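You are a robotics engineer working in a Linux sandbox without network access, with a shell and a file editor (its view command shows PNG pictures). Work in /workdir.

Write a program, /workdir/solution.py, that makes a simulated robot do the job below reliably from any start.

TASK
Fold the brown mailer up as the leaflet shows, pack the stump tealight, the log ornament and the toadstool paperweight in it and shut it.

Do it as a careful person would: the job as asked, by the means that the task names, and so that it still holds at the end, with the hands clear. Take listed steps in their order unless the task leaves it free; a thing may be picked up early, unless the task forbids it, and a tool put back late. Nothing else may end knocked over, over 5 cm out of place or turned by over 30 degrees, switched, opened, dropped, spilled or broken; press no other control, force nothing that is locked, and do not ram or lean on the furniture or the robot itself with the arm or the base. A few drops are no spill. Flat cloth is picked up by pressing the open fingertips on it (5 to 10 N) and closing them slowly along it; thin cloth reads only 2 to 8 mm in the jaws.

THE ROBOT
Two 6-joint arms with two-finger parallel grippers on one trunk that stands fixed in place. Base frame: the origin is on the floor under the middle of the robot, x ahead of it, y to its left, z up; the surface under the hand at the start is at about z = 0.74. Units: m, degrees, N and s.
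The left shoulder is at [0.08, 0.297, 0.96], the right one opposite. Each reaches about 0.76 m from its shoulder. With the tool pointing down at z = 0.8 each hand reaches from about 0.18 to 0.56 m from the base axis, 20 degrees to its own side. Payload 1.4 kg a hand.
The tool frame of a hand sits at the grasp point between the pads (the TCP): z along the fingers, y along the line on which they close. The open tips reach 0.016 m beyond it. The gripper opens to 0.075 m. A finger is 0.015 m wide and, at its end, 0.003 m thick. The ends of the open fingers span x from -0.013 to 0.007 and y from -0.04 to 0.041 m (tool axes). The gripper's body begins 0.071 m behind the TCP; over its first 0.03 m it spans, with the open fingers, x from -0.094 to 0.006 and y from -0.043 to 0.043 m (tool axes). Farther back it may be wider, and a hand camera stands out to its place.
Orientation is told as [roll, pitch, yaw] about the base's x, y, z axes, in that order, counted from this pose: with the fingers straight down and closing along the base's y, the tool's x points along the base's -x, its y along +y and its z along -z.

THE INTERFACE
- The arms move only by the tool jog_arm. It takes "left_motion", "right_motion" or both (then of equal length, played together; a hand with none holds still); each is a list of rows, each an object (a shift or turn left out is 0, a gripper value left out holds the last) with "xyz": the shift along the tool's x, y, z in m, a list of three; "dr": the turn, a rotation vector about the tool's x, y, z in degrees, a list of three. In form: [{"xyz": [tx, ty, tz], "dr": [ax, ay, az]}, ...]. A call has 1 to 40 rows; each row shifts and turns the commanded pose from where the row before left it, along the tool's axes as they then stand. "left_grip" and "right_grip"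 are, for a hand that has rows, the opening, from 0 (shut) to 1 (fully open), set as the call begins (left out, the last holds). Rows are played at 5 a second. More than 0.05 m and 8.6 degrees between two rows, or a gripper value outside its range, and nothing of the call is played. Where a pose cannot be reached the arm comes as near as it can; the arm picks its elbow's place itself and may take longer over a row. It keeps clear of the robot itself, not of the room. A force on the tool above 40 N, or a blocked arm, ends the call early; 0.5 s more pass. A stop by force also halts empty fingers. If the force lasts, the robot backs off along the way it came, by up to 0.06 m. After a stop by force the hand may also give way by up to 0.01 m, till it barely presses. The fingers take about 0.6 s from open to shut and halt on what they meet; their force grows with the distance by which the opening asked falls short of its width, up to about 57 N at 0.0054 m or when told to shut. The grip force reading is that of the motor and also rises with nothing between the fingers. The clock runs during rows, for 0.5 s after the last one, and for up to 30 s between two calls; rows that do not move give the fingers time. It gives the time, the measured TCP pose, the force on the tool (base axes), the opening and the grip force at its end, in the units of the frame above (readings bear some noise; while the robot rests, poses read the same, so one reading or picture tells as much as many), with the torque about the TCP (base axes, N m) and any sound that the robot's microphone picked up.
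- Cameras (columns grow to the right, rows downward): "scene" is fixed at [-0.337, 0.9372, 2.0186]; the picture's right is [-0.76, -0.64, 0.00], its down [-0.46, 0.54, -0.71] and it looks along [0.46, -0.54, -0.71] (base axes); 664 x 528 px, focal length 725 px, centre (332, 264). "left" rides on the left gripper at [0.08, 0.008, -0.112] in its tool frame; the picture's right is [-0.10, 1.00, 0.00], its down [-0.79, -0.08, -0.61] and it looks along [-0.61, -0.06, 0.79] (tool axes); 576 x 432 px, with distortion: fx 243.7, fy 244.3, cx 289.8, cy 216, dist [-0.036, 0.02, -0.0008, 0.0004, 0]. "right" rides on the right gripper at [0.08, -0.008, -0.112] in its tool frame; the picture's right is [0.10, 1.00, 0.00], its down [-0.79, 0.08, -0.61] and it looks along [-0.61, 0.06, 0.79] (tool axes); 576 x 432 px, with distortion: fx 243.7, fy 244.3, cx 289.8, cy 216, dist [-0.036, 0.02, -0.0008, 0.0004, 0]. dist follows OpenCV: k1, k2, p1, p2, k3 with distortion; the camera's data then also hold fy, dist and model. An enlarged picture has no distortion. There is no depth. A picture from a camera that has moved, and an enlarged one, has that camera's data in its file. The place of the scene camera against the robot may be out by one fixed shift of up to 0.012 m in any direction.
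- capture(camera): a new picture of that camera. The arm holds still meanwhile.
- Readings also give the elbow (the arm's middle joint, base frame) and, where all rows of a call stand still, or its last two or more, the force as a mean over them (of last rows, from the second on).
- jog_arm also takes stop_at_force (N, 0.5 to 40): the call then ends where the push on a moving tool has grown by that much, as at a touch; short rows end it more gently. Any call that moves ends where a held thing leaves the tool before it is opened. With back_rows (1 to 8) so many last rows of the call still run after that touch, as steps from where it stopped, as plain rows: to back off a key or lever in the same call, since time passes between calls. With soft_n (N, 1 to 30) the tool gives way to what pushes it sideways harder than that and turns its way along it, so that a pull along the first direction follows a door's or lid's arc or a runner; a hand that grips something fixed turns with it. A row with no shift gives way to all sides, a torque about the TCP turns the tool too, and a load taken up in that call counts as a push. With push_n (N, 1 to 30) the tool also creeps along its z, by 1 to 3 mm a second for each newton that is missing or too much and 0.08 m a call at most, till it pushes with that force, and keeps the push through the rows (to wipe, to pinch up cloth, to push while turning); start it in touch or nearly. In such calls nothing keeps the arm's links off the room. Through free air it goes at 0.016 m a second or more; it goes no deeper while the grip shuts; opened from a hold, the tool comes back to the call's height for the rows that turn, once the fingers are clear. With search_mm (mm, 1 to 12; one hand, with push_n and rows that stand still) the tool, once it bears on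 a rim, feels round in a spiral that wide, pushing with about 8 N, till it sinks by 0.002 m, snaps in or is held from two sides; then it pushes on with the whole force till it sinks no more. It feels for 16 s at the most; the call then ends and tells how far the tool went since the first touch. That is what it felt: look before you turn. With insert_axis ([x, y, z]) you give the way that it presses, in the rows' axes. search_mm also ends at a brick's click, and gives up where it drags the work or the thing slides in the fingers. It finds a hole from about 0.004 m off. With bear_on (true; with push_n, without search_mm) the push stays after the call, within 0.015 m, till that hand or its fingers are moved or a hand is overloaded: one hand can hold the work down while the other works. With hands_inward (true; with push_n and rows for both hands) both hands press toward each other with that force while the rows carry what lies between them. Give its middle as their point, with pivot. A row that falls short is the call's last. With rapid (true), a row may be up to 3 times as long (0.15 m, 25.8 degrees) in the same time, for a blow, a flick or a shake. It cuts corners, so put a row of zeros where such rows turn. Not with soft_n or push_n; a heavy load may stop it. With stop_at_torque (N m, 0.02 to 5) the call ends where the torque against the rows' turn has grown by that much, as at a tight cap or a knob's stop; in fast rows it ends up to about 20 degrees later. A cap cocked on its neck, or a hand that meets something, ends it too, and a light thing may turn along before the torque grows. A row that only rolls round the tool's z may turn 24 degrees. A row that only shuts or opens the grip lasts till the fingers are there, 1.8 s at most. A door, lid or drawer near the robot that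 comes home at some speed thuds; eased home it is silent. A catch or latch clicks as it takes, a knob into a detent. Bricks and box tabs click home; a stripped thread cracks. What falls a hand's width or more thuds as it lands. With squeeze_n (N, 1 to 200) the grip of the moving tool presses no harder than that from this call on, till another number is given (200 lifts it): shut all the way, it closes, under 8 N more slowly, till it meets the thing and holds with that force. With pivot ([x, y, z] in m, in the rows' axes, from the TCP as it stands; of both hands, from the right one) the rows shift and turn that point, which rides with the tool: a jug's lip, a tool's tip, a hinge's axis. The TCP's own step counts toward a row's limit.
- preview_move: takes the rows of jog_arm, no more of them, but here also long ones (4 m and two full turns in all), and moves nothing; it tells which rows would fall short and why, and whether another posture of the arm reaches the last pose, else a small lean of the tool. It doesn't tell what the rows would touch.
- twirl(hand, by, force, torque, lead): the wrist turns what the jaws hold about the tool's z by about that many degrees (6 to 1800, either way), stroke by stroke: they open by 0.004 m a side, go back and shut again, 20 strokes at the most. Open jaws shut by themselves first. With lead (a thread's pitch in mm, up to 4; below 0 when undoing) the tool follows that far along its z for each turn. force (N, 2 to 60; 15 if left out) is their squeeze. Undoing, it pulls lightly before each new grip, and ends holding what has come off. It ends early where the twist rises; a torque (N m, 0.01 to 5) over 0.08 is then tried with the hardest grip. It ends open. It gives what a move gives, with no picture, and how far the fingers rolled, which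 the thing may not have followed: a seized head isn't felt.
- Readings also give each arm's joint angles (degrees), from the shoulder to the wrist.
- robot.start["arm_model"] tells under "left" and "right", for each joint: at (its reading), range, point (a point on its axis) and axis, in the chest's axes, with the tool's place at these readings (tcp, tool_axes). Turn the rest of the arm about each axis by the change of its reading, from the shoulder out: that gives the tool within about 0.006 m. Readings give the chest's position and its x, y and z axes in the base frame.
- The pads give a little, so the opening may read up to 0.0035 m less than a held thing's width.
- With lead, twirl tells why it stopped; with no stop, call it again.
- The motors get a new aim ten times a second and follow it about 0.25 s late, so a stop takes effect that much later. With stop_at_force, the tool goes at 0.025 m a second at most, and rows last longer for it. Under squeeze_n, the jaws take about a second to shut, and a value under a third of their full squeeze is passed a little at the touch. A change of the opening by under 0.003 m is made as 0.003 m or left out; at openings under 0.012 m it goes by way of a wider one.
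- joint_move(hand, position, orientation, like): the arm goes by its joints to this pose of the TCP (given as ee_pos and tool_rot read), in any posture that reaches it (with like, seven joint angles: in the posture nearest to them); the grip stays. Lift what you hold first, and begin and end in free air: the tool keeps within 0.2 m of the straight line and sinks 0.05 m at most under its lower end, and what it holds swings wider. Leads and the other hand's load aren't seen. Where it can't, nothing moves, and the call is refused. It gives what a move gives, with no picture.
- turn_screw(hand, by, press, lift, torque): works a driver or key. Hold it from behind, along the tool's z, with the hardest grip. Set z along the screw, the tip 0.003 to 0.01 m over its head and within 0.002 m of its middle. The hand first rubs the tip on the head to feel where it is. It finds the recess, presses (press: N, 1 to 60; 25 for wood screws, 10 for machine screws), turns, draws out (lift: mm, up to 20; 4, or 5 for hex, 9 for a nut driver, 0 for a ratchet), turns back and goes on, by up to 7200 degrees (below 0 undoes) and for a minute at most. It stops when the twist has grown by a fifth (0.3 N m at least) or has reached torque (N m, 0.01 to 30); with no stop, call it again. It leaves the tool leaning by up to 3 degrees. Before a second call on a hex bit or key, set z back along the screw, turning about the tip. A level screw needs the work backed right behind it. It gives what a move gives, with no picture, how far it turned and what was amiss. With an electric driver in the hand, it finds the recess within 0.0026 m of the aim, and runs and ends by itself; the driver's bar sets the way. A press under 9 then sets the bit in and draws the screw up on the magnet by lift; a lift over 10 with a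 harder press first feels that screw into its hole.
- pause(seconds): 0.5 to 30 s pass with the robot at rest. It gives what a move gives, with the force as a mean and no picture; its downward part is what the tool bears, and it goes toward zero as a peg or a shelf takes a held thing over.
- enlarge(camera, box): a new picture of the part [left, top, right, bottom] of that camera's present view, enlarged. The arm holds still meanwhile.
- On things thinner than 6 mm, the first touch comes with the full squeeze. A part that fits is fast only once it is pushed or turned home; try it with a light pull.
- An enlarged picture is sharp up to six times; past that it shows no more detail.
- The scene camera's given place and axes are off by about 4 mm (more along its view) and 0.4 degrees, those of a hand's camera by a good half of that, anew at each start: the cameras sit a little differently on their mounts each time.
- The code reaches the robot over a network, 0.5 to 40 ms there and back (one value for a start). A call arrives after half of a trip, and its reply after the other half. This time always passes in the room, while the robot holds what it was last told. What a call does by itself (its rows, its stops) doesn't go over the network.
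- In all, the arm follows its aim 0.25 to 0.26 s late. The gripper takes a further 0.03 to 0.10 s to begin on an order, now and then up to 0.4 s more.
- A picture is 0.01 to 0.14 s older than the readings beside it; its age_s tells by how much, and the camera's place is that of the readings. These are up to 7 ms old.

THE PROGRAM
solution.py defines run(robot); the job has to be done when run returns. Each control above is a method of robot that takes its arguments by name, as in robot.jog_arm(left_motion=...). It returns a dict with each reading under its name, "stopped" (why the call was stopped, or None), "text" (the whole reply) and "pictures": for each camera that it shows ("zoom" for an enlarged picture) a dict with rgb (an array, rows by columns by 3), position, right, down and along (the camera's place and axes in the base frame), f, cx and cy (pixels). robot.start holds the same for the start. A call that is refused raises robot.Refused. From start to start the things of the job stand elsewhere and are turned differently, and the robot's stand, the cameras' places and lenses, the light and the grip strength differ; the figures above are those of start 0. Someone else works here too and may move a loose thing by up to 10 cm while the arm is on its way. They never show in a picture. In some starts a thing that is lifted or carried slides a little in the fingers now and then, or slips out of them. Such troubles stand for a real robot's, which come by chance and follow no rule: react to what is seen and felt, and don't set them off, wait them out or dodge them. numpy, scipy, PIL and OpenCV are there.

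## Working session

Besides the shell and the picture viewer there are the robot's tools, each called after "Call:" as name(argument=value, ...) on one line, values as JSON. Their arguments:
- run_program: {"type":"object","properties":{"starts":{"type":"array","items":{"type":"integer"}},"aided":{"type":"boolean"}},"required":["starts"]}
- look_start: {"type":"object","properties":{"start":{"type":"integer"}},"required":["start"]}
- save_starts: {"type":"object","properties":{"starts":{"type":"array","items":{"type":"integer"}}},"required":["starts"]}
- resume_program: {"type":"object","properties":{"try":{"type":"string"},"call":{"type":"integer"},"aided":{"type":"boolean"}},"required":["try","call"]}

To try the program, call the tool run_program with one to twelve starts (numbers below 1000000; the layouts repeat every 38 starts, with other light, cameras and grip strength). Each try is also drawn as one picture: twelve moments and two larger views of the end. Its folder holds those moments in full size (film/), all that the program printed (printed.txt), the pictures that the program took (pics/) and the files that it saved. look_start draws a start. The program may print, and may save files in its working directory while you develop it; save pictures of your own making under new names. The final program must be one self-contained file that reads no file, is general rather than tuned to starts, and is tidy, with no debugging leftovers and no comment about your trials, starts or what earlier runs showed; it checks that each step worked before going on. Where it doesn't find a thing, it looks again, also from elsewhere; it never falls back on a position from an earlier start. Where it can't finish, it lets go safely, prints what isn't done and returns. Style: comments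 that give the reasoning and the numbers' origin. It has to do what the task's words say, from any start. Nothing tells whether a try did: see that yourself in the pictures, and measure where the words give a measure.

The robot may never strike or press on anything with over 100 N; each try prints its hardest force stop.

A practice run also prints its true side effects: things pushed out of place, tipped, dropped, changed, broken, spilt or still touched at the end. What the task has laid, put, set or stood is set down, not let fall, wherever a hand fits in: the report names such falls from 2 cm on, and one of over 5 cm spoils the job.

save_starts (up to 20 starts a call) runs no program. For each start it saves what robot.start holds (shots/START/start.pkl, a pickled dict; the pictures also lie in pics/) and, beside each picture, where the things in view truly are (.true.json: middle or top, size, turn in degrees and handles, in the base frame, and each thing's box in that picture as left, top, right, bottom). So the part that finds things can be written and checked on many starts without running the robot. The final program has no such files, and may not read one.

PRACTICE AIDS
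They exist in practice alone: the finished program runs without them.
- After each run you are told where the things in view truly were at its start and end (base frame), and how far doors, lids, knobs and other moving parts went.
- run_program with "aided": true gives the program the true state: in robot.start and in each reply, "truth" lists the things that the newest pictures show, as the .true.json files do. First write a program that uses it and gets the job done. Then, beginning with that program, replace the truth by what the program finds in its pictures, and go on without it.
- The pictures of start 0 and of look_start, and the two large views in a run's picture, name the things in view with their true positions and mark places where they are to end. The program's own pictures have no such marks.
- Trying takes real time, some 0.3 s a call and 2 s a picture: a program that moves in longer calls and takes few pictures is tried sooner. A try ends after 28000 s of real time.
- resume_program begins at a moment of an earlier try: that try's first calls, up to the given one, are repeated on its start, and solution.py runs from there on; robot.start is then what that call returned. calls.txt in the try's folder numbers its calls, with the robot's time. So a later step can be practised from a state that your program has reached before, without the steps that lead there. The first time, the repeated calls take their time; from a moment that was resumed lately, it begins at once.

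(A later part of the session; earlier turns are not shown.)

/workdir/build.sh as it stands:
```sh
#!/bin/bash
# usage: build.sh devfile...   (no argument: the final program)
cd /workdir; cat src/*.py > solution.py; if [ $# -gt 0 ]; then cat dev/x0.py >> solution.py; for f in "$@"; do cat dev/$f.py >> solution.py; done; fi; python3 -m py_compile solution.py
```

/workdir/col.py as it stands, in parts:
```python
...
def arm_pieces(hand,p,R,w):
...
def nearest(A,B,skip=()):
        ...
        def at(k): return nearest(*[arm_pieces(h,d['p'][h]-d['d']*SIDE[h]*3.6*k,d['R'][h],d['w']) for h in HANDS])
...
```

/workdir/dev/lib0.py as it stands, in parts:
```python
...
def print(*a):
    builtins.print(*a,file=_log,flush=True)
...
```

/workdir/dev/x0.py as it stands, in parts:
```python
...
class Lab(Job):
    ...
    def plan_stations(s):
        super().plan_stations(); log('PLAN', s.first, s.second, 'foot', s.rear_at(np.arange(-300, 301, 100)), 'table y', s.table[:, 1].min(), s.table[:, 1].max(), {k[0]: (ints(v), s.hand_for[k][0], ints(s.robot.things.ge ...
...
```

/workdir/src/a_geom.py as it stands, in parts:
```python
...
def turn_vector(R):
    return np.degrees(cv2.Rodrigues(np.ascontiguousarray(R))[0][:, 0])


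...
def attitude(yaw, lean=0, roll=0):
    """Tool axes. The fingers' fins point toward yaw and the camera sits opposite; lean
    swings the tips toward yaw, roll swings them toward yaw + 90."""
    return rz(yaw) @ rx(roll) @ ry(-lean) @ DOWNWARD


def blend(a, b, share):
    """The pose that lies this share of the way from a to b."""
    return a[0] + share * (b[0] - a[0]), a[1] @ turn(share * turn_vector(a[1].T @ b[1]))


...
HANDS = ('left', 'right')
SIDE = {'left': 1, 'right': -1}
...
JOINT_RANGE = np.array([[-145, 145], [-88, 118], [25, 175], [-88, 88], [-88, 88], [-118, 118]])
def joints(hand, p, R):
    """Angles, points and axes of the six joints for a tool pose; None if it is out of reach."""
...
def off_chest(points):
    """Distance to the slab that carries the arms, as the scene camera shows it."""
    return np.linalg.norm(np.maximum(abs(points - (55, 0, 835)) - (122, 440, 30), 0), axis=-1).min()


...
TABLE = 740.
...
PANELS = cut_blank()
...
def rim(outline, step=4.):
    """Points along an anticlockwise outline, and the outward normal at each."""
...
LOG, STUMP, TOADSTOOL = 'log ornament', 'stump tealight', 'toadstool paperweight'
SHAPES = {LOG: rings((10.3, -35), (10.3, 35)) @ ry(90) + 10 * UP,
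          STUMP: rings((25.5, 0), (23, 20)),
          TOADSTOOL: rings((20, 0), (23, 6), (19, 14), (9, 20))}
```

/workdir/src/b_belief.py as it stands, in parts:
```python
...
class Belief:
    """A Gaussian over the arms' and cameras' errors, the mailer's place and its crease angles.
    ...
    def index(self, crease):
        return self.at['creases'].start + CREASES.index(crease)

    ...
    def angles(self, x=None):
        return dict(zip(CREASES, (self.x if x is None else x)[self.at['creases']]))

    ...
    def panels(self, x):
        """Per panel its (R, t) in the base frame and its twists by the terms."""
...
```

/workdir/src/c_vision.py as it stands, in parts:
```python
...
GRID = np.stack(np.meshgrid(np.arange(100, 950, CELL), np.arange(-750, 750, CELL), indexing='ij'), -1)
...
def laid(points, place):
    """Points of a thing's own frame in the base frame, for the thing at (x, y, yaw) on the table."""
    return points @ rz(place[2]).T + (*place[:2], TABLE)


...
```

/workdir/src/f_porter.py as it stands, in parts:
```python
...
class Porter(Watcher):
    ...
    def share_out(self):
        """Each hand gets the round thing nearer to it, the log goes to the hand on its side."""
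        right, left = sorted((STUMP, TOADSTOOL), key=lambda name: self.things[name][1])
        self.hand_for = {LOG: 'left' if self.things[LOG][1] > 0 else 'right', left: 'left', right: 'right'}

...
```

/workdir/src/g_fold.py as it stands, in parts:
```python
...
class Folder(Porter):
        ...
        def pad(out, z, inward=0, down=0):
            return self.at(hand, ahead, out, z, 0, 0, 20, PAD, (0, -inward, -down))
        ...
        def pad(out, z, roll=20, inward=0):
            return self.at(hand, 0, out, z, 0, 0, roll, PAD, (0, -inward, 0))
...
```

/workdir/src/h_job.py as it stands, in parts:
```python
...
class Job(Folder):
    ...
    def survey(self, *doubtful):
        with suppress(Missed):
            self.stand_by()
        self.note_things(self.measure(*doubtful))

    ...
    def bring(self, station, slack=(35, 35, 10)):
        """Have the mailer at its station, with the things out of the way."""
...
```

```bash
cd /workdir; cat dry.py; echo ------; cat t1.py; echo -----; cat t_things.py; echo -----; cat vw.py; echo ----; cat col.py; echo ----; cat mont.py; ls runs | tail -20
```

```text
"""Dry run: an exact robot; reports joint margins and clearances of every move. usage: from dry import *; s=dry(x,y,yaw,angles)"""
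import sys,glob,builtins
exec(open('/workdir/col.py').read().split("if __name__")[0])
for f in sorted(glob.glob('/workdir/src/*.py'))[1:]: exec(open(f).read())
exec(open('/workdir/dev/x0.py').read().replace("_log = open('log.txt', 'w')","_log = sys.stdout"))
def panel_pieces(b):
    out={}
    for n,(R,t,_) in b.panels(b.x).items():
        o=PANELS[n][3]; out[n]=(np.c_[o,np.zeros(len(o))]@R.T+t,1.5)
    return out
class Dry(Job):
    quiet=False; worst=None; skip=()
    def __init__(s,x,y,yaw,angles={}):
        s.belief=b=Belief(); b.x[:]=0; b.x[b.at['mailer']]=x,y,yaw; s.set(angles)
        s.goal={h:(np.array([300,400*SIDE[h],950.]),attitude(0)) for h in HANDS}; s.w={h:0 for h in HANDS}; s.t=0; s.n=0; s.trim={h:np.zeros(3) for h in HANDS}
        s.reply={'time':0,'stopped':None,'text':''}; s.robot=s
    def set(s,angles):
        for k,v in angles.items(): s.belief.x[s.belief.index(k)]=v
    def pose(s,h): return s.goal[h]
    def opening(s,h): return s.w[h] or 2
    def force(s,h): return np.zeros(3)
    def look(s,*a): pass
    shot=mark=say=observe=scene_box=look
    def pause(s,**k): pass
    def move(s,paths,step=40,swing=8,grip=None,rest=0,**o):
        s.w.update(grip or {}); rep={}; s.t+=.7+.2*rest
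        def note(k,v,what):
            if k not in rep or v<rep[k][0]: rep[k]=(v,what)
        P=panel_pieces(s.belief); P={k:v for k,v in P.items() if not k.startswith(s.skip or '#')}
        for k in range(max([len(p) for p in paths.values()],default=0)):
            legs={h:(s.goal[h],paths[h][k] if k<len(paths.get(h,())) else s.goal[h]) for h in HANDS}
            s.t+=.2*max(1,np.ceil(max(max(np.linalg.norm(b[0]-a[0])/step,np.linalg.norm(turn_vector(a[1].T@b[1]))/swing) for a,b in legs.values())-.01))
            n=int(max(max(np.linalg.norm(b[0]-a[0])/25,np.linalg.norm(turn_vector(a[1].T@b[1]))/10) for a,b in legs.values()))+1
            for i in range(n):
                A={}
                for h,(a,b) in legs.items():
                    p,R=blend(a,b,(i+1)/n); J=joints(h,p,R); tag='%s%d'%(h[0],k)
                    if J is None: note('joint',-99,tag); continue
                    A[h]=arm_pieces(h,p,R,s.w[h])
                    if h not in paths: continue
                    m=np.minimum(J[0]-JOINT_RANGE[:,0],JOINT_RANGE[:,1]-J[0]); note('joint',m.min(),tag+' J%d'%(m.argmin()+1))
                    d,pa,pb=nearest(A[h],P,skip=('tip+','tip-')); note('card',d,'%s %s/%s'%(tag,pa,pb))
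                    for nm,(v,r) in A[h].items():
                        if nm in('upper','fore'): continue
                        if not nm.startswith('tip'): note('table',v[:,2].min()-r-TABLE,tag+' '+nm)
                        near=v[abs(v[:,1])<330]
                        if len(near): note('x',near[:,0].min()-r,tag+' '+nm)
                if len(A)==2:
                    d,pa,pb=nearest(A['left'],A['right']); note('arms',d,'%d %s/%s'%(k,pa,pb))
            for h in HANDS: s.goal[h]=legs[h][1]
        lim=dict(joint=8,card=8,table=22,x=205,arms=45); f=sys._getframe(1); f=f.f_back if f.f_code.co_name=='steer' else f
        bad=['%s %.0f (%s)'%(k,v,w) for k,(v,w) in rep.items() if v<lim[k]]
        if bad and not s.quiet: builtins.print('%s:%d'%(f.f_code.co_name,f.f_lineno),'; '.join(bad))
        s.rep=rep
        return True
# commands under load lie beyond the true pose; the dry run checks the true poses
pressing=lambda hand,pose,point,force: pose
------
exec(open('dry.py').read()); exec(open('dev/y0.py').read()); exec(open('dev/y1.py').read())
s=Dry(421,0,-90,{'back':89,'front':89,**{k+e:90 for e in '+-' for k in ('outer','top','inner','front ear','back ear')}})
for h in HANDS: s.goal[h]=s.at(h,-25,170,135,0,25,15)
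s.skip=('inner','top','front ear','back ear','lid','tuck'); s.set({'wing+':95,'wing-':95})
s.goal[L]=s.at(L,0,91,62,0,20,42); s.goal[R]=s.at(R,40,25,220,90,50,-25); s.set({'lid':75}); run(s); print(s.t)
-----
import sys,glob,pickle,json,time
for f in('a_geom','b_belief','c_vision','d_motion'): exec(open(f'src/{f}.py').read())
np.set_printoptions(precision=1,suppress=True,linewidth=200)
class Rb: pass
def one(s):
    S=pickle.load(open(f'shots/{s}/start.pkl','rb')); r=Rb(); r.start=S; g=Rig(r); b=g.belief; T={}
    for c in ('scene','left','right'):
        for t in json.load(open(f'shots/{s}/pics/000_{c}.true.json'))['things']: T[t['name']]=t
    V={c:View(c,S['pictures'][c],S) for c in ('scene','left','right')}
    p,sc=find_blank(b,V['scene']); b.reset(b.at['mailer'],p,[12,12,2]); ok=[c for c in V if g.observe(V[c])>.45] or ['scene']
    H={c:learn_hues(b,V[c]) for c in ok}; place=b.x[b.at['mailer']]
    table,foot=map_table([Sight(b,V[c],H[c]) for c in ok],place)
    o='%d edge %d foot %d '%(s,[x for x in range(100,500,5) if on_table(table,(x,0))>0][0],foot)
    for c in ok:
        F=find_things(Sight(b,V[c],H[c],table),card_outlines(place,{})); o+=' |%s %.2f:'%(c[0],H[c][1]-H[c][0])
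        for n,(q,pl) in F.items():
            e=pl[:2]-np.array(T[n]['centre'][:2])*1000 if n in T else np.array([99,99]); o+=' %s %.2f %d'%(n[0],q,np.linalg.norm(e))+(' %d°'%((pl[2]-T[n]['yaw']+90)%180-90) if n==LOG and n in T else '')+(' !!' if np.linalg.norm(e)>35 else '')
    return o
from multiprocessing import Pool
for o in Pool(2).map(one,[int(a) for a in sys.argv[1:]] or range(38)): print(o)
-----
"""vw.py RUN n... : overlays the outline before (red) and after (green) the update on saved views -> v/a.png"""
import sys,glob,pickle
for f in sorted(glob.glob('/workdir/src/*.py')): exec(open(f).read())
exec(open('/workdir/dev/x0.py').read().replace("_log = open('log.txt', 'w')","_log = sys.stdout"))
def load(path):
    d=pickle.load(open(path,'rb')); v=View.__new__(View); v.__dict__.update(d['view']); c=v.rgb.astype(np.float32); v.warmth=c[...,0]-c[...,2]
    sm=cv2.GaussianBlur(c,(0,0),1.5)+4; v.hue=np.log(sm[...,0]/sm[...,2]); b=Belief(); b.x,b.P=d['x'].copy(),d['P'].copy(); return v,b,d
def rig(b):
    s=Job.__new__(Job); s.belief=b; s.rng=np.random.default_rng(0); return s
def draw(v,b,xs,gain=1.3):
    im=(255*np.clip(v.rgb/255.*gain,0,1)**.8).astype(np.uint8)[...,::-1].copy()
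    for x,col in xs:
        for u in Outline(b,v,x).uv: cv2.circle(im,(int(u[0]*4),int(u[1]*4)),4,col,-1,cv2.LINE_AA,2)
    return cv2.resize(im,(600,int(600*im.shape[0]/im.shape[1])),interpolation=cv2.INTER_AREA)
def sheet(ims,cols=3,out='/workdir/v/a.png'):
    H=max(i.shape[0] for i in ims); ims=[np.pad(i,((0,H-i.shape[0]),(0,0),(0,0))) for i in ims]
    while len(ims)%cols: ims.append(ims[0]*0)
    cv2.imwrite(out,np.vstack([np.hstack(ims[k:k+cols]) for k in range(0,len(ims),cols)]))
if __name__=='__main__':
    run=glob.glob('/workdir/runs/'+sys.argv[1]+'*')[0]; ims=[]
    for n in sys.argv[2:]:
        v,b,d=load('%s/view%03d.pkl'%(run,int(n))); x0=b.x.copy(); s=rig(b); sh=s.observe(v)
        print(n,'%.2f'%sh,b.x[b.at['mailer']],short(b.angles()),'| true',true_mailer(d['reply']),short(true_angles(d['reply'])))
        ims.append(draw(v,b,[(x0,(0,0,255)),(s.last_fit[3],(0,255,0))]))
    sheet(ims,min(3,len(ims)))
----
import pickle,re,itertools
for f in('a_geom',): exec(open(f'/workdir/src/{f}.py').read())
np.set_printoptions(precision=1,suppress=True,linewidth=200)
from scipy.optimize import nnls
def cdist(A,B):
    "distance between convex hulls (0 if they meet), Gilbert/Wolfe with nnls"
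    v=A.mean(0)-B.mean(0); S=[]
    for _ in range(25):
        w=A[np.argmin(A@v)]-B[np.argmax(B@v)]
        if S and v@v-v@w<1e-3*np.linalg.norm(v)+1e-6: break
        S.append(w); M=np.array(S); l=nnls(np.r_[M.T,np.full((1,len(S)),1e4)],np.r_[0,0,0,1e4])[0]; v=l@M/l.sum(); S=[s for s,k in zip(S,l) if k>0]
        if v@v<1e-4: return 0.
    return np.linalg.norm(v)
def cyl(cx,cy,r,z0,z1): return np.array([[cx+r*np.cos(a),cy+r*np.sin(a),z] for a in np.arange(12)*np.pi/6 for z in(z0,z1)])
def hand_pieces(hand,w):
    F=fingers(w); y=8*SIDE[hand]
    c=np.array([80,y,-112.]); al=np.array([-.61,-.06*y/8,.79]); r=np.array([-.1*y/8,1,0]); d=np.cross(al,r)
    return {'plate':(F[0],0),'tip+':(F[1],0),'root+':(F[2],0),'tip-':(F[3],0),'root-':(F[4],0),'motor':(cyl(-44,0,30,-135,-90),0),'nub':(block(-96,-73,-15,15,-115,-90),0),
      'cam':(np.array([c+al*a+r*b+d*e for a in(0,-24) for b in(-12,12) for e in(-12,12)]),0),'stick':(np.array([c-al*12,[-15,0,-135.]]),5)}
def arm_pieces(hand,p,R,w):
    P={k:(v@R.T+p,r) for k,(v,r) in hand_pieces(hand,w).items()}
    q,pt,ax=joints(hand,p,R)
    P['j6']=(np.array([p+R@[-44,0,-140],p+R@[-44,0,-170]]),30)
    P['j5']=(np.array([pt[4]-ax[4]*5,pt[4]-ax[4]*45]),30)
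    P['j4']=(np.array([pt[3]-ax[3]*10,pt[3]+ax[3]*10]),30)
    P['l4']=(np.array([pt[3],pt[4]-ax[4]*40]),28)
    P['fore']=(np.array([pt[3],pt[2]+60*np.cross(unit(pt[3]-pt[2]),ax[2])]),25)
    P['upper']=(pt[1:3],32)
    return P
def nearest(A,B,skip=()):
    best=(1e9,None,None); L=[]
    for a,(pa,ra) in A.items():
        ca=pa.mean(0); sa=np.linalg.norm(pa-ca,axis=1).max()+ra
        for b,(pb,rb) in B.items():
            if a in skip or b in skip or (a,b) in skip: continue
            cb=pb.mean(0); L.append((np.linalg.norm(ca-cb)-sa-np.linalg.norm(pb-cb,axis=1).max()-rb,a,b))
    for lo,a,b in sorted(L):
        if lo>best[0]: break
        d=cdist(A[a][0],B[b][0])-A[a][1]-B[b][1]
        if d<best[0]: best=(d,a,b)
    return best
if __name__=='__main__':
    D=pickle.load(open('runs/013_start25/probe.pkl','rb')); G={}; free=[]
    for d in D:
        m=re.search(r'row (\d+): ([^;)]*)',d['text']); 
        def at(k): return nearest(*[arm_pieces(h,d['p'][h]-d['d']*SIDE[h]*3.6*k,d['R'][h],d['w']) for h in HANDS])
        if not m: free.append(round(at(39)[0])); continue
        k=int(m[1])
        if k==1 or 'other arm' not in m[2]: G.setdefault(m[2]+str(k==1),[]).append(round(at(0)[0])); continue
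        x,a,b=at(k-1.5); G.setdefault('/'.join(sorted([a.strip('+-'),b.strip('+-')]))+(' open' if d['w']>9 else ''),[]).append(round(x))
    for k,v in sorted(G.items()): print(k,sorted(v))
    print('free',sorted(free))
----
import sys,cv2,numpy as np,glob
# usage: mont.py run cols gain scale pics...
def mont(files,cols,gain=1,scale=1,out='v/a.png'):
    t=[]
    for f in files:
        im=cv2.imread(f); im=(255*np.clip(im/255.*gain,0,1)**0.8).astype(np.uint8)
        im=cv2.resize(im,(int(664*scale),int(528*scale)),interpolation=cv2.INTER_AREA)
        cv2.putText(im,f.split('/')[-1][:-4],(4,16),0,.5,(0,255,255),1); t.append(im)
    while len(t)%cols: t.append(t[0]*0)
    cv2.imwrite(out,np.vstack([np.hstack(t[k:k+cols]) for k in range(0,len(t),cols)]))
if __name__=='__main__':
    run=sorted(glob.glob('runs/*'))[-1] if sys.argv[1]=='last' else glob.glob('runs/'+sys.argv[1]+'*')[0]
    fs=[]
    for p in sys.argv[5:]: fs+=sorted(f for f in glob.glob(run+'/'+(p if '/' in p else 'pics/'+p)+'*.png') if '/000_' not in f or p.startswith('000'))
    mont(fs,int(sys.argv[2]),float(sys.argv[3]),float(sys.argv[4]))
034_start22
035_start22
036_start22
037_start22
038_start22
039_start22
040_start22
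041_start22
042_start22
043_start22
044_start22
045_start22
046_start22
047_start22
048_start22
049_start22
050_start22
051_start22
052_start22
053_start22
```

```bash
cd /workdir; cat > dry.py <<'E'
"""Dry run: an exact robot; reports joint margins and clearances of every move."""
import sys,glob,builtins,json
exec(open('/workdir/col.py').read().split("if __name__")[0])
for f in sorted(glob.glob('/workdir/src/*.py'))[1:]: exec(open(f).read())
def ints(a): return '-' if a is None else '(' + ','.join('%d' % round(k) for k in a) + ')'
def panel_pieces(b):
    return {n:(np.c_[PANELS[n][3],np.zeros(len(PANELS[n][3]))]@R.T+t,1.5) for n,(R,t,_) in b.panels(b.x).items()}
class Dry(Job):
    lim=dict(joint=3,card=3,table=15,chest=20,arms=40,things=5); skip=(); cards=True
    def __init__(s,x,y,yaw,angles={},things={},edge=200,foot=700):
        s.belief=b=Belief(); b.x[:]=0; b.x[b.at['mailer']]=x,y,yaw; s.set(angles); s.things={k:np.array(v,float) for k,v in things.items()}
        s.goal={h:(np.array([300,400*SIDE[h],950.]),attitude(0)) for h in HANDS}; s.w={h:0 for h in HANDS}; s.t=0; s.n=0; s.trim={h:np.zeros(3) for h in HANDS}
        s.reply={'time':0,'stopped':None,'text':''}; s.robot=s; s.clicks=0; s.held=None
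        s.table=np.pad(rim(np.array([(edge,-540),(900,-540),(900,650),(edge,650)],float),20)[0],((0,0),(0,1)),constant_values=TABLE)
        s.rear=np.where(abs(GRID[0,:,1])<180,foot,900.)
    def set(s,angles):
        for k,v in angles.items(): s.belief.x[s.belief.index(k)]=v
    def pose(s,h): return s.goal[h]
    def opening(s,h): return s.w[h] or 6
    def force(s,h): return np.zeros(3)
    def look(s,*a): s.t+=.1
    def measure(s,*a,**k): return []
    def note_things(s,v): return list(s.things)
    def pinch(s,h,sq,lo,hi,rest=5): s.w[h]=(lo+hi)/2; s.t+=.7+.2*rest; s.clicks+=lo==6
    def still_holding(s,n): pass
    def take(s,name,g): s.held=name; return super().take(name,g)
    def move(s,paths,step=40,swing=8,grip=None,rest=0,**o):
        s.w.update(grip or {}); rep={}; s.t+=.7+.2*rest
        def note(k,v,what):
            if k not in rep or v<rep[k][0]: rep[k]=(v,what)
        P=panel_pieces(s.belief); P={k:v for k,v in P.items() if not k.startswith(s.skip or '#')}
        T={k[:3]:(laid(SHAPES[k],v),0) for k,v in s.things.items() if k!=s.held}
        for k in range(max([len(p) for p in paths.values()],default=0)):
            legs={h:(s.goal[h],paths[h][k] if k<len(paths.get(h,())) else s.goal[h]) for h in HANDS}
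            s.t+=.2*max(1,np.ceil(max(max(np.linalg.norm(b[0]-a[0])/step,np.linalg.norm(turn_vector(a[1].T@b[1]))/swing) for a,b in legs.values())-.01))
            n=int(max(max(np.linalg.norm(b[0]-a[0])/25,np.linalg.norm(turn_vector(a[1].T@b[1]))/10) for a,b in legs.values()))+1
            for i in range(n):
                A={}
                for h,(a,b) in legs.items():
                    p,R=blend(a,b,(i+1)/n); J=joints(h,p,R); tag='%s%d'%(h[0],k)
                    if J is None: note('joint',-99,tag); continue
                    A[h]=arm_pieces(h,p,R,s.w[h])
                    if h not in paths: continue
                    m=np.minimum(J[0]-JOINT_RANGE[:,0],JOINT_RANGE[:,1]-J[0]); note('joint',m.min(),tag+' J%d'%(m.argmin()+1))
                    if s.cards: d,pa,pb=nearest(A[h],P,skip=('tip+','tip-')); note('card',d,'%s %s/%s'%(tag,pa,pb))
                    if T: d,pa,pb=nearest(A[h],T); note('things',d,'%s %s/%s'%(tag,pa,pb))
                    for nm,(v,r) in A[h].items():
                        if nm in('upper','fore'): continue
                        if not nm.startswith('tip'): note('table',v[:,2].min()-r-TABLE,tag+' '+nm)
                        note('chest',off_chest(v)-r,tag+' '+nm)
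                if len(A)==2 and s.cards:
                    d,pa,pb=nearest(A['left'],A['right']); note('arms',d,'%d %s/%s'%(k,pa,pb))
            for h in HANDS: s.goal[h]=legs[h][1]
        f=sys._getframe(1); f=f.f_back if f.f_code.co_name in('steer','brace') else f
        bad=['%s %.0f (%s)'%(k,v,w) for k,(v,w) in rep.items() if v<s.lim[k]]
        if bad: builtins.print('%s:%d'%(f.f_code.co_name,f.f_lineno),'; '.join(bad))
# commands under load lie beyond the true pose; the dry run checks the true poses
pressing=lambda hand,pose,point,force: pose
E
cat > t1.py <<'E'
exec(open('dry.py').read())
s=Dry(400,20,float(sys.argv[1]),things={LOG:(420,380,30),STUMP:(330,330,0),TOADSTOOL:(420,-350,0)},foot=float(sys.argv[2]))
s.share_out(); s.plan_stations(); print(s.first,s.second); s.survey(); s.bring(s.first,(15,20,5))
for st in s.STEPS[1:]:
    print('==',st,round(s.t)); getattr(s,st)()
print(s.t)
E
time python3 t1.py 10 700
```

```text
[390. -35.   0.] [420.   0. -90.]
slide_blank:112 chest 15 (r2 cam)
slide_blank:114 chest 15 (r0 cam)
== walls 32
back_wall:202 card 2 (r2 root-/front)
back_wall:203 card -2 (r0 root-/front)
front_wall:219 card -0 (l4 j5/tuck)
front_wall:221 card -2 (l0 j5/tuck)
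front_wall:224 arms 27 (7 plate/tip+)
overbend:193 arms 19 (0 plate/tip+)
overbend:193 arms 17 (0 plate/tip+)
overbend:193 arms 17 (0 plate/plate)
overbend:193 arms 15 (0 plate/plate)
overbend:194 arms 21 (0 plate/tip+)
front_wall:228 card 2 (l0 j5/tuck)
shift_box:126 joint 2 (l3 J3)
shift_box:129 card -6 (l11 stick/lid)
== all_ears 131
ear:261 chest 10 (l1 cam)
ear:264 card 2 (l4 root+/front ear-)
ear:261 chest 7 (r1 cam)
== outer_walls 198
base_held:238 card 2 (r0 plate/front ear+)
base_held:238 card 2 (l0 plate/front ear-)
== inner_walls 256
crease_top:346 card -2 (r2 plate/inner+)
crease_top:349 card -2 (r0 plate/inner+)
crease_top:349 card -2 (r0 plate/inner+)
crease_top:349 card -2 (r0 plate/inner+)
crease_top:349 card -2 (r0 plate/inner+)
crease_top:350 card -2 (r0 plate/inner+)
roll_side:363 card -2 (r1 root-/inner+)
crease_top:346 card -2 (l2 plate/inner-)
crease_top:349 card -2 (l0 plate/inner-)
crease_top:349 card -2 (l0 plate/inner-)
crease_top:349 card -2 (l0 plate/inner-)
crease_top:349 card -2 (l0 plate/inner-)
crease_top:350 card -2 (l0 plate/inner-)
roll_side:363 card -2 (l1 root+/inner-)
== contents 358
== wings 428
wing:412 card 2 (r0 plate/wing+)
wing:414 card -2 (r0 plate/wing+)
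wing:412 card 2 (l0 plate/wing-)
wing:414 card -2 (l0 plate/wing-)
== lid 484
crease_tuck:448 card -2 (r0 root+/lid)
crease_tuck:450 card -1 (r0 root-/tuck)
lower_lid:462 card -2 (r0 plate/tuck)
lower_lid:463 card -2 (r0 plate/wing+)
lower_lid:465 card -2 (r1 plate/tuck)
tuck_in:485 card 3 (r0 root+/tuck)
tuck_in:485 card -2 (r0 root+/tuck)
tuck_in:485 card -2 (r0 root+/tuck)
tuck_in:485 card -2 (r0 plate/tuck)
tuck_in:485 card -2 (r0 plate/tuck)
tuck_in:487 card -2 (r0 root-/tuck)
534.6999999999981
real	0m21.764s
user	0m21.495s
sys	0m0.097s
```

```bash
cd /workdir; ./build.sh none
```

```text
(no output)
```

Call:
run_program(starts=[22,26,25], aided=true)

```text
start 22: the program ran to its end; ended at 611 s after 374 calls; force stops 0; side effects: none; picture: runs/054_start22/film.png
truly, at the start (base frame, m): brown mailer middle [0.407, 0.004, 0.741], turned -101.0 degrees; stump tealight middle [0.324, 0.222, 0.75], turned 47.0 degrees; brown mailer inside top [0.411, 0.003, 0.743], turned -101.0 degrees; log ornament middle [0.447, 0.277, 0.75], turned -112.0 degrees; toadstool paperweight middle [0.598, -0.297, 0.75], turned -25.0 degrees; brown mailer left front ear middle [0.348, 0.131, 0.741], turned to -0.0 degrees (shut 90.0, open 0.0); brown mailer right front ear middle [0.304, -0.092, 0.741], turned to -0.0 degrees (shut 90.0, open 0.0); brown mailer front wall middle [0.325, 0.02, 0.741], turned to 0.0 degrees (shut 90.0, open 0.0); brown mailer left outer wall middle [0.43, 0.125, 0.741], turned to -0.0 degrees (shut 90.0, open 0.0); brown mailer left wall top middle [0.437, 0.157, 0.741], turned to 0.0 degrees (shut 90.0, open 0.0); brown mailer left inner wall middle [0.443, 0.189, 0.741], turned to 0.0 degrees (shut 90.0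, open 0.0); brown mailer right outer wall middle [0.383, -0.117, 0.741], turned to -0.0 degrees (shut 90.0, open 0.0); brown mailer right wall top middle [0.377, -0.149, 0.741], turned to 0.0 degrees (shut 90.0, open 0.0); brown mailer right inner wall middle [0.371, -0.181, 0.741], turned to 0.0 degrees (shut 90.0, open 0.0); brown mailer left back ear middle [0.509, 0.1, 0.741], turned to 0.0 degrees (shut 90.0, open 0.0); brown mailer right back ear middle [0.466, -0.123, 0.741], turned to 0.0 degrees (shut 90.0, open 0.0)
truly, at the end (base frame, m): brown mailer middle [0.408, 0.037, 0.741], turned -97.0 degrees; stump tealight middle [0.506, 0.317, 0.75], turned 47.0 degrees; brown mailer inside top [0.412, 0.036, 0.743], turned -97.0 degrees; log ornament middle [0.406, 0.336, 0.75], turned -111.0 degrees; toadstool paperweight middle [0.598, -0.297, 0.75], turned -25.0 degrees; brown mailer left inner wall middle [0.428, 0.196, 0.803], turned to 31.0 degrees (shut 90.0, open 0.0); brown mailer right inner wall middle [0.393, -0.078, 0.812], turned to 64.2 degrees (shut 90.0, open 0.0); brown mailer right wall top middle [0.391, -0.097, 0.788], turned to 23.5 degrees (shut 90.0, open 0.0); brown mailer right lid wing middle [0.463, -0.075, 0.852], turned to 1.4 degrees (shut 90.0, open 0.0); brown mailer left wall top middle [0.426, 0.182, 0.774], turned to 5.2 degrees (shut 90.0, open 0.0); brown mailer left lid wing middle [0.49, 0.131, 0.852], turned to 0.1 degrees (shut 90.0, open 0.0); brown mailer left front ear middle [0.387, 0.131, 0.771], turned to 88.4 degrees (shut 90.0, open 0.0); brown mailer right outer wall middle [0.393, -0.076, 0.763], turned to 46.9 degrees (shut 90.0, open 0.0); brown mailer left outer wall middle [0.423, 0.154, 0.757], turned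 to 31.5 degrees (shut 90.0, open 0.0); brown mailer right front ear middle [0.364, -0.049, 0.771], turned to 89.3 degrees (shut 90.0, open 0.0); brown mailer right back ear middle [0.431, -0.061, 0.773], turned to 80.3 degrees (shut 90.0, open 0.0)
truly, parts that move: brown mailer left front ear turns from 90 (shut) to 0 (open) degrees: -0 at the start, -57.2 to 170.6 on the way, 88.4 at the end; brown mailer right front ear turns from 90 (shut) to 0 (open) degrees: -0 at the start, -57.2 to 172 on the way, 89.3 at the end; brown mailer front wall turns from 90 (shut) to 0 (open) degrees: 0 at the start, -0.1 to 155.5 on the way, 85.3 at the end; brown mailer left outer wall turns from 90 (shut) to 0 (open) degrees: -0 at the start, -0 to 73.3 on the way, 31.5 at the end; brown mailer left wall top turns from 90 (shut) to 0 (open) degrees: 0 at the start, 0 to 17 on the way, 5.2 at the end; brown mailer left inner wall turns from 90 (shut) to 0 (open) degrees: 0 at the start, 0 to 62.8 on the way, 31 at the end; brown mailer right outer wall turns from 90 (shut) to 0 (open) degrees: -0 at the start, -0.3 to 91 on the way, 46.9 at the end; brown mailer right wall top turns from 90 (shut) to 0 (open) degrees: 0 at the start, 0 to 76.2 on the way, 23.5 at the end
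FAILED roll the inner walls down

start 26: the program ran to its end; ended at 559 s after 347 calls; force stops 0; side effects: none; picture: runs/054_start26/film.png
truly, at the start (base frame, m): brown mailer middle [0.385, 0.05, 0.741], turned -97.0 degrees; stump tealight middle [0.339, 0.505, 0.75], turned -36.0 degrees; brown mailer inside top [0.389, 0.05, 0.743], turned -97.0 degrees; log ornament middle [0.329, 0.342, 0.75], turned -90.0 degrees; toadstool paperweight middle [0.46, -0.2, 0.75], turned 174.0 degrees; resin scale middle [0.43, -0.67, 0.887], turned -90.0 degrees; brown mailer left front ear middle [0.317, 0.172, 0.741], turned to -0.0 degrees (shut 90.0, open 0.0); brown mailer left inner wall middle [0.407, 0.237, 0.741], turned to 0.0 degrees (shut 90.0, open 0.0); brown mailer left wall top middle [0.403, 0.205, 0.741], turned to 0.0 degrees (shut 90.0, open 0.0); brown mailer left outer wall middle [0.399, 0.172, 0.741], turned to -0.0 degrees (shut 90.0, open 0.0); brown mailer front wall middle [0.302, 0.06, 0.741], turned to 0.0 degrees (shut 90.0, open 0.0); brown mailer left back ear middle [0.48, 0.153, 0.741], turned to 0.0 degrees (shut 90.0, open 0.0); brown mailer right inner wall middle [0.363, -0.137, 0.741], turned to 0.0 degrees (shut 90.0, open 0.0); brown mailer right wall top middle [0.367, -0.105, 0.741], turned to 0.0 degrees (shut 90.0, open 0.0); brown mailer back wall middle [0.468, 0.04, 0.741], turned to -0.0 degrees (shut 90.0, open 0.0); brown mailer left lid wing middle [0.562, 0.134, 0.741], turned to 0.0 degrees (shut 90.0, open 0.0)
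truly, at the end (base frame, m): brown mailer middle [0.423, 0.037, 0.741], turned -94.0 degrees; stump tealight middle [0.339, 0.505, 0.75], turned -36.0 degrees; brown mailer inside top [0.426, 0.037, 0.743], turned -94.0 degrees; log ornament middle [0.329, 0.342, 0.75], turned -90.0 degrees; toadstool paperweight middle [0.461, -0.358, 0.75], turned 174.0 degrees; brown mailer left inner wall middle [0.435, 0.2, 0.799], turned to 31.1 degrees (shut 90.0, open 0.0); brown mailer right inner wall middle [0.414, -0.073, 0.813], turned to 70.6 degrees (shut 90.0, open 0.0); brown mailer right wall top middle [0.413, -0.094, 0.791], turned to 16.7 degrees (shut 90.0, open 0.0); brown mailer left wall top middle [0.434, 0.185, 0.771], turned to 5.7 degrees (shut 90.0, open 0.0); brown mailer right lid wing middle [0.49, -0.072, 0.851], turned to 3.7 degrees (shut 90.0, open 0.0); brown mailer left lid wing middle [0.507, 0.134, 0.851], turned to 0.2 degrees (shut 90.0, open 0.0); brown mailer left front ear middle [0.396, 0.13, 0.772], turned to 88.8 degrees (shut 90.0, open 0.0); brown mailer right outer wall middle [0.414, -0.074, 0.765], turned to 51.7 degrees (shut 90.0, open 0.0); brown mailer right front ear middle [0.383, -0.051, 0.772], turned to 89.2 degrees (shut 90.0, open 0.0); brown mailer left outer wall middle [0.431, 0.156, 0.755], turned to 27.5 degrees (shut 90.0, open 0.0); brown mailer right back ear middle [0.452, -0.06, 0.774], turned to 79.8 degrees (shut 90.0, open 0.0)
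truly, parts that move: brown mailer left front ear turns from 90 (shut) to 0 (open) degrees: -0 at the start, -50.2 to 171.7 on the way, 88.8 at the end; brown mailer left inner wall turns from 90 (shut) to 0 (open) degrees: 0 at the start, 0 to 61.8 on the way, 31.1 at the end; brown mailer left wall top turns from 90 (shut) to 0 (open) degrees: 0 at the start, 0 to 17.8 on the way, 5.7 at the end; brown mailer left outer wall turns from 90 (shut) to 0 (open) degrees: -0 at the start, -0 to 71.7 on the way, 27.5 at the end; brown mailer front wall turns from 90 (shut) to 0 (open) degrees: 0 at the start, -0.1 to 153.3 on the way, 84.6 at the end; brown mailer left back ear turns from 90 (shut) to 0 (open) degrees: 0 at the start, -27.9 to 158.9 on the way, 80.3 at the end; brown mailer right inner wall turns from 90 (shut) to 0 (open) degrees: 0 at the start, 0 to 123.3 on the way, 70.6 at the end; brown mailer right wall top turns from 90 (shut) to 0 (open) degrees: 0 at the start, 0 to 70.8 on the way, 16.7 at the end
FAILED roll the inner walls down

start 25: the program ran to its end; ended at 337 s after 239 calls; force stops 0; side effects: none; picture: runs/054_start25/film.png
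truly, at the start (base frame, m): brown mailer middle [0.375, 0.024, 0.741], turned -74.0 degrees; stump tealight middle [0.395, 0.351, 0.75], turned 171.0 degrees; brown mailer inside top [0.379, 0.025, 0.743], turned -74.0 degrees; log ornament middle [0.594, 0.3, 0.75], turned 91.0 degrees; toadstool paperweight middle [0.539, -0.203, 0.75], turned -149.0 degrees; brown mailer left inner wall middle [0.325, 0.205, 0.741], turned to 0.0 degrees (shut 90.0, open 0.0); brown mailer left wall top middle [0.333, 0.174, 0.741], turned to 0.0 degrees (shut 90.0, open 0.0); brown mailer left outer wall middle [0.342, 0.142, 0.741], turned to -0.0 degrees (shut 90.0, open 0.0); brown mailer left back ear middle [0.424, 0.155, 0.741], turned to 0.0 degrees (shut 90.0, open 0.0); brown mailer left front ear middle [0.265, 0.111, 0.741], turned to -0.0 degrees (shut 90.0, open 0.0); brown mailer left lid wing middle [0.507, 0.168, 0.741], turned to 0.0 degrees (shut 90.0, open 0.0); brown mailer back wall middle [0.456, 0.046, 0.741], turned to -0.0 degrees (shut 90.0, open 0.0); brown mailer lid middle [0.534, 0.068, 0.741], turned to -0.0 degrees (shut 90.0, open 0.0); brown mailer front wall middle [0.295, 0.002, 0.741], turned to -0.0 degrees (shut 90.0, open 0.0); resin scale middle [0.38, -0.72, 0.887], turned -90.0 degrees; brown mailer tuck flap middle [0.61, 0.089, 0.741], turned to -0.0 degrees (shut 90.0, open 0.0)
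truly, at the end (base frame, m): brown mailer middle [0.482, 0.2, 0.741], turned -84.0 degrees; stump tealight middle [0.281, 0.419, 0.75], turned -159.0 degrees; brown mailer inside top [0.486, 0.2, 0.743], turned -84.0 degrees; log ornament middle [0.594, 0.3, 0.75], turned 91.0 degrees; toadstool paperweight middle [0.458, -0.341, 0.75], turned -150.0 degrees; brown mailer left lid wing middle [0.505, 0.307, 0.851], turned to 1.4 degrees (shut 90.0, open 0.0); brown mailer tuck flap middle [0.515, 0.204, 0.924], turned to -44.2 degrees (shut 90.0, open 0.0); brown mailer lid middle [0.517, 0.204, 0.851], turned to 11.4 degrees (shut 90.0, open 0.0); brown mailer left front ear middle [0.39, 0.304, 0.751], turned to 0.1 degrees (shut 90.0, open 0.0); brown mailer front wall middle [0.401, 0.191, 0.752], turned to 20.2 degrees (shut 90.0, open 0.0); brown mailer left outer wall middle [0.468, 0.322, 0.742], turned to 0.1 degrees (shut 90.0, open 0.0); brown mailer left wall top middle [0.465, 0.355, 0.742], turned to -0.1 degrees (shut 90.0, open 0.0); brown mailer back wall middle [0.534, 0.206, 0.771], turned to 94.5 degrees (shut 90.0, open 0.0); brown mailer left back ear middle [0.538, 0.314, 0.771], turned to -44.1 degrees (shut 90.0, open 0.0); brown mailer left inner wall middle [0.461, 0.387, 0.742], turned to -0.0 degrees (shut 90.0, open 0.0); brown mailer right lid wing middle [0.529, 0.101, 0.851], turned to -0.2 degrees (shut 90.0, open 0.0)
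truly, parts that move: brown mailer left inner wall turns from 90 (shut) to 0 (open) degrees: 0 at the start, -0.1 to 0 on the way, -0 at the end; brown mailer left wall top turns from 90 (shut) to 0 (open) degrees: 0 at the start, -0.2 to 0 on the way, -0.1 at the end; brown mailer left outer wall turns from 90 (shut) to 0 (open) degrees: -0 at the start, -0 to 4.4 on the way, 0.1 at the end; brown mailer left back ear turns from 90 (shut) to 0 (open) degrees: 0 at the start, -78.2 to 0.2 on the way, -44.1 at the end; brown mailer left front ear turns from 90 (shut) to 0 (open) degrees: -0 at the start, -3.8 to 0.1 on the way, 0.1 at the end; brown mailer left lid wing turns from 90 (shut) to 0 (open) degrees: 0 at the start, -0.2 to 1.4 on the way, 1.4 at the end; brown mailer back wall turns from 90 (shut) to 0 (open) degrees: -0 at the start, -0 to 162.3 on the way, 94.5 at the end; brown mailer lid turns from 90 (shut) to 0 (open) degrees: -0 at the start, -9 to 28.6 on the way, 11.4 at the end
FAILED move the mailer to where both arms reach it
```

```bash
cd /workdir; for d in runs/054*; do echo == $d; grep -v '^  [0-9]' $d/log.txt | cut -c1-230; done
```

```text
== runs/054_start22
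MARK set_up 0 0s
CAL  0.58 0.64 0.61 0.74 0.82 0.81 0.73 0.78 0.64 0.71 0.78 0.68 0.85 0.78 (419,5,-101) (407,4,-101,0) {'scene': np.float32(0.5090899), 'left': np.float32(0.46607763), 'right': np.float32(0.5927621)}
PLAN [ 395.   35. -180.] [420.   0. -90.] foot [835. 790. 785. 780. 785. 905. 905.] table y -645.0 565.0 {'t': ('(607,-296,0)', 'r', '(598,-297,750,-25,0)'), 'l': ('(457,279,69)', 'l', '(447,277,750,-112,0)'), 's': ('(334,224,0)',
SEE 39  0.74 0.59 0.72 (418,5,-101) moved (-1,0,0)  | err 
PARK log ornament (458,278,69)
SEE 56  0.74 0.60 0.72 (418,5,-101) moved (0,0,0)  | err 
PARK stump tealight (336,226,0)
SEE 72  0.74 0.69 0.72 (418,5,-101) moved (0,0,0)  | err 
SEE 81  0.61 0.44 0.58 (388,6,-145) moved (-7,-29,35)  | err 
SEE 90  0.60 0.45 0.55 (393,21,-169) moved (-2,-14,11)  | err 
SEE 99  0.58 0.46 0.51 (395,26,-175) moved (0,-9,5)  | err 
SEE 108  0.57 0.44 0.49 (395,29,-177) moved (0,-6,3)  | err 
MARK walls 110 126s
TRY start the front and back walls 0 110
SEE 113  0.59 0.49 (395,30,-177) moved (0,1,0) base=0/0 B=0/0 | err 
SEE 120  0.52 0.48 (395,31,-177) moved (0,1,0) base=15/15 B=14/15 | err 
SEE 131  0.55 0.56 0.45 (394,26,-178) moved (-1,-5,-1) base=2/2 B=14/14 F=19/21 | err 
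TRY fold the back wall up 0 133
SEE 147  0.48 0.49 0.36 (394,26,-177) moved (0,1,0) B=82/81 be+=-29/-18 be-=-15/-18 | err be+:-11
TRY fold the front wall up 0 149
SEE 162  0.47 0.40 0.38 (394,26,-177) moved (0,-1,0) F=81/85 fe+=-33/-34 fe-=-28/-34 | err be+:-12 fe-:6
SEE 172  0.57 0.59 0.65 (421,3,-91) moved (1,3,-1)  | err be+:-11
MARK all_ears 174 242s
TRY fold the ears in 0 174
SEE 188  0.59 0.56 0.72 (421,3,-90) moved (0,0,0) be-=85/86 fe-=87/89 F=78/79 B=71/72 | err 
TRY fold the ears in 0 190
SEE 204  0.55 0.58 0.67 (422,3,-90) moved (1,0,0) be+=81/80 fe+=88/90 F=67/69 B=63/64 | err 
MARK outer_walls 206 316s
TRY fold the outer walls up 0 206
SEE 214  0.56 0.53 (422,4,-90) moved (0,0,0) i-=25/28 | err 
SEE 222  0.60 0.44 0.52 (422,4,-90) moved (0,0,0) o-=3/4 i-=23/28 | err 
TRY fold the outer walls up 1 224
SEE 233  0.57 0.44 0.54 (422,3,-90) moved (0,0,0) o-=32/33 i-=31/31 | err 
TRY fold the outer walls up 0 235
SEE 243  0.46 0.56 (422,3,-90) moved (0,0,0) i+=17/19 | err 
SEE 251  0.50 0.35 0.43 (422,4,-90) moved (0,1,0) o+=39/41 i+=30/20 | err i+:10
MARK inner_walls 253 408s
TRY roll the inner walls down 0 253
SEE 290  0.50 0.40 0.43 (424,1,-91) moved (1,-3,-1) o+=50/52 | err t+:8 i+:-14
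TRY roll the inner walls down 1 292
!! WITHDRAW ['act:1972', 'lock_side:1621', 'roll_side:1599', 'pinch:860']
SEE 316  0.42 0.31 0.62 (424,17,-93) moved (0,16,-2) o+=48/50 | err t+:16 i+:-11
TRY roll the inner walls down 2 318
!! WITHDRAW ['act:1972', 'lock_side:1621', 'roll_side:1599', 'pinch:860']
SEE 342  0.41 0.34 0.70 (422,28,-95) moved (-1,11,-3) o+=46/47 | err t+:9 i+:-9
TRY roll the inner walls down 3 344
!! WITHDRAW ['act:1972', 'lock_side:1621', 'roll_side:1599', 'pinch:860']
SEE 368  0.41 0.38 0.73 (422,38,-98) moved (0,10,-2) o+=45/47 | err t+:6 i+:-7
!! WITHDRAW ['run:1984', 'inner_walls:1866', 'achieve:1973', 'achieve:1759']
FAILED roll the inner walls down
== runs/054_start25
MARK set_up 0 0s
CAL  0.62 0.71 0.77 0.75 0.84 0.87 0.78 0.81 0.69 0.72 0.78 0.78 0.80 0.84 (374,24,-74) (375,24,-74,0) {'scene': np.float32(0.60453606), 'left': np.float32(0.5854655), 'right': np.float32(0.5362188)}
PLAN [390. -35.   0.] [420.   0. -90.] foot [885. 670. 635. 655. 650. 680. 885.] table y -544.875 665.0 {'l': ('(590,302,90)', 'l', '(594,300,750,91,0)'), 's': ('(392,354,0)', 'l', '(395,351,750,171,0)'), 't': ('(542,-202,0)', 'r'
SEE 39  0.73 0.78 0.66 (374,24,-74) moved (0,0,0)  | err 
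PARK toadstool paperweight (542,-201,0)
SEE 56  0.73 0.76 0.74 (375,24,-74) moved (0,0,0)  | err 
SEE 65  0.63 0.75 0.69 (370,-21,-17) moved (-20,14,-17)  | err 
SEE 74  0.65 0.74 0.68 (385,-33,-5) moved (-5,2,-5)  | err 
MARK walls 76 76s
TRY start the front and back walls 0 76
SEE 79  0.65 0.59 (385,-35,-5) moved (0,-2,0) base=0/0 B=0/0 | err 
SEE 86  0.57 0.60 (385,-34,-5) moved (-1,1,0) base=15/15 B=15/15 | err 
SEE 97  0.61 0.62 0.65 (384,-30,-5) moved (0,5,0) base=2/1 B=13/14 F=20/21 | err 
TRY fold the back wall up 0 99
SEE 113  0.61 0.51 0.68 (384,-31,-5) moved (0,-1,0) B=82/81 be+=-17/-19 be-=-17/-19 | err 
TRY fold the front wall up 0 115
!! #121 jog_arm 2 right hand out of reach, approached as far as the arm can: row 1 (row 1: the arm would meet the other arm; short by 0.006 m and 1.0 degrees)
!! WITHDRAW ['front_wall:1459', 'overbend:1427', 'move:1944', 'move:813']
!! #122 jog_arm 9 left hand out of reach, approached as far as the arm can: row 1 (row 1: the arm would meet the other arm; short by 0.013 m and 2.0 degrees)
!! #124 jog_arm 2 right hand out of reach, approached as far as the arm can: row 1 (row 1: the arm would meet the other arm; short by 0.007 m and 2.0 degrees)
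SEE 127  0.42 0.42 0.48 (383,1,-8) moved (-1,31,-3) F=73/76 fe+=-2/-1 fe-=1/-1 | err B:9
!! WITHDRAW ['bring:1815', 'shift_box:1362', 'pinch:860']
SEE 138  0.27 0.41 0.37 (376,34,-16) moved (-7,34,-8)  | err F:14 B:-14 tuck:31 be+:25 be-:26
!! WITHDRAW ['bring:1815', 'shift_box:1362', 'pinch:860']
SEE 149  0.22 0.33 0.33 (353,23,-26) moved (-23,-11,-10)  | err F:42 B:-19 lid:-10 tuck:29 be+:58 be-:29
!! WITHDRAW ['bring:1815', 'shift_box:1362', 'pinch:860']
SEE 160  0.30 0.23 0.19 (303,27,-22) moved (-50,4,4)  | err F:52 B:-20 lid:-12 tuck:29 be+:58 be-:29
!! #163 jog_arm 18 left hand out of reach, approached as far as the arm can: row 18 (row 18: the arm would meet the other arm; short by 0.032 m and 3.0 degrees)
!! WITHDRAW ['bring:1815', 'shift_box:1360', 'move:1944', 'move:813']
SEE 169  0.25 0.34 0.36 (322,32,-21) moved (19,5,2)  | err F:56 B:-16 lid:-11 tuck:30 be+:23 be-:28
SEE 179  0.22 0.29 0.25 (436,152,-66) moved (16,152,24)  | err base:-11 F:55 B:-30 lid:-13 tuck:46 be+:23 be-:28
PARK stump tealight (391,349,0)
!! WITHDRAW ['<lambda>:1801', 'park:1975', 'park:1205', 'take:1170']
!! SEARCH stump tealight
SEE 193  0.21 0.21 0.24 (409,190,-80) moved (-27,38,-14)  | err F:55 B:-16 lid:-12 tuck:44 be+:23 be-:28
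!! WITHDRAW ['bring:1815', 'shift_box:1362', 'pinch:860']
SEE 204  0.21 0.19 0.24 (424,194,-80) moved (15,4,0)  | err F:57 B:-12 lid:-11 tuck:44 be+:23 be-:27
PARK stump tealight (334,375,0)
SEE 222  0.21 0.20 0.22 (428,190,-79) moved (4,-4,1)  | err F:57 B:-12 lid:-11 tuck:44 be+:23 be-:27
!! WITHDRAW ['bring:1815', 'shift_box:1362', 'pinch:860']
SEE 233  0.18 0.22 0.28 (442,194,-83) moved (14,4,-4)  | err F:57 B:-10 lid:-11 tuck:44 be+:23 be-:27
!! WITHDRAW ['run:1984', 'walls:1849', 'bring:1821']
FAILED move the mailer to where both arms reach it
== runs/054_start26
MARK set_up 0 0s
CAL  0.80 0.87 0.75 0.79 0.88 0.88 0.81 0.83 0.71 0.66 0.80 0.69 0.83 0.83 (384,47,-97) (385,50,-97,0) {'scene': np.float32(0.5698591), 'left': np.float32(0.4797964), 'right': np.float32(0.51517934)}
PLAN [ 390.   35. -180.] [420.   0. -90.] foot [905. 905. 905. 705. 685. 660. 635.] table y -495.0 700.0 {'t': ('(459,-201,0)', 'r', '(460,-200,750,174,0)'), 'l': ('(327,342,89)', 'l', '(329,342,750,-90,0)'), 's': ('(339,505,0)', 
SEE 39  0.68 0.69 0.72 (384,47,-97) moved (0,0,0)  | err 
PARK toadstool paperweight (458,-201,0)
SEE 56  0.60 0.69 0.76 (384,47,-97) moved (0,0,0)  | err 
SEE 65  0.61 0.72 0.78 (430,17,-141) moved (40,-18,39)  | err 
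SEE 74  0.58 0.67 0.71 (409,18,-165) moved (19,-17,15)  | err 
SEE 83  0.59 0.65 0.70 (399,26,-173) moved (9,-9,7)  | err 
SEE 92  0.62 0.63 0.69 (395,30,-176) moved (5,-5,4)  | err 
MARK walls 94 101s
TRY start the front and back walls 0 94
SEE 97  0.66 0.54 (395,30,-176) moved (0,0,0) base=0/0 B=0/0 | err 
SEE 104  0.66 0.55 (395,30,-176) moved (0,0,0) base=14/14 B=13/14 | err 
SEE 115  0.62 0.58 0.57 (394,26,-177) moved (-1,-4,0) base=2/2 B=13/13 F=18/21 | err 
TRY fold the back wall up 0 117
SEE 131  0.38 0.60 0.43 (393,26,-177) moved (-1,1,0) B=78/78 be+=-9/-11 be-=-30/-11 | err be-:-19
TRY fold the front wall up 0 133
SEE 146  0.42 0.43 0.39 (393,26,-177) moved (0,-1,0) F=82/84 fe+=-31/-29 fe-=-29/-29 | err be-:-19
SEE 156  0.57 0.57 0.57 (421,5,-90) moved (1,5,0)  | err be-:-20
MARK all_ears 158 215s
TRY fold the ears in 0 158
SEE 172  0.61 0.62 0.67 (421,5,-90) moved (0,0,0) be-=80/81 fe-=85/89 F=75/78 B=61/62 | err 
TRY fold the ears in 0 174
SEE 188  0.53 0.57 0.63 (421,5,-90) moved (1,0,0) be+=82/80 fe+=87/89 F=66/68 B=60/61 | err 
MARK outer_walls 190 288s
TRY fold the outer walls up 0 190
SEE 198  0.61 0.57 (421,5,-90) moved (0,0,0) i-=29/28 | err 
SEE 206  0.53 0.53 0.58 (421,5,-90) moved (0,0,0) o-=32/32 i-=36/31 | err 
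TRY fold the outer walls up 0 208
SEE 216  0.52 0.57 (421,4,-90) moved (0,0,0) i+=15/19 | err fe-:-6
SEE 224  0.46 0.52 0.52 (422,4,-90) moved (0,0,0) o+=41/42 i+=23/21 | err fe-:-6
MARK inner_walls 226 355s
TRY roll the inner walls down 0 226
SEE 263  0.39 0.38 0.48 (422,4,-91) moved (1,0,0) o+=49/52 | err be+:-23 t+:12 i+:-19 fe-:-7 i-:6
TRY roll the inner walls down 1 265
!! WITHDRAW ['act:1972', 'lock_side:1621', 'roll_side:1599', 'pinch:860']
SEE 289  0.36 0.42 0.67 (421,16,-91) moved (-1,12,-1) o+=49/52 | err lid:-6 t+:20 i+:-20 fe-:-7
TRY roll the inner walls down 2 291
!! WITHDRAW ['act:1972', 'lock_side:1621', 'roll_side:1599', 'pinch:860']
SEE 315  0.37 0.40 0.59 (422,29,-93) moved (1,12,-1) o+=48/52 | err lid:-7 t+:20 i+:-20 fe-:-7 i-:6
TRY roll the inner walls down 3 317
!! WITHDRAW ['act:1972', 'lock_side:1621', 'roll_side:1599', 'pinch:860']
SEE 341  0.35 0.40 0.56 (422,36,-94) moved (0,7,-1) o+=48/52 | err lid:-7 t+:22 i+:-21 fe-:-7 i-:6
!! WITHDRAW ['run:1984', 'inner_walls:1866', 'achieve:1973', 'achieve:1759']
FAILED roll the inner walls down
```

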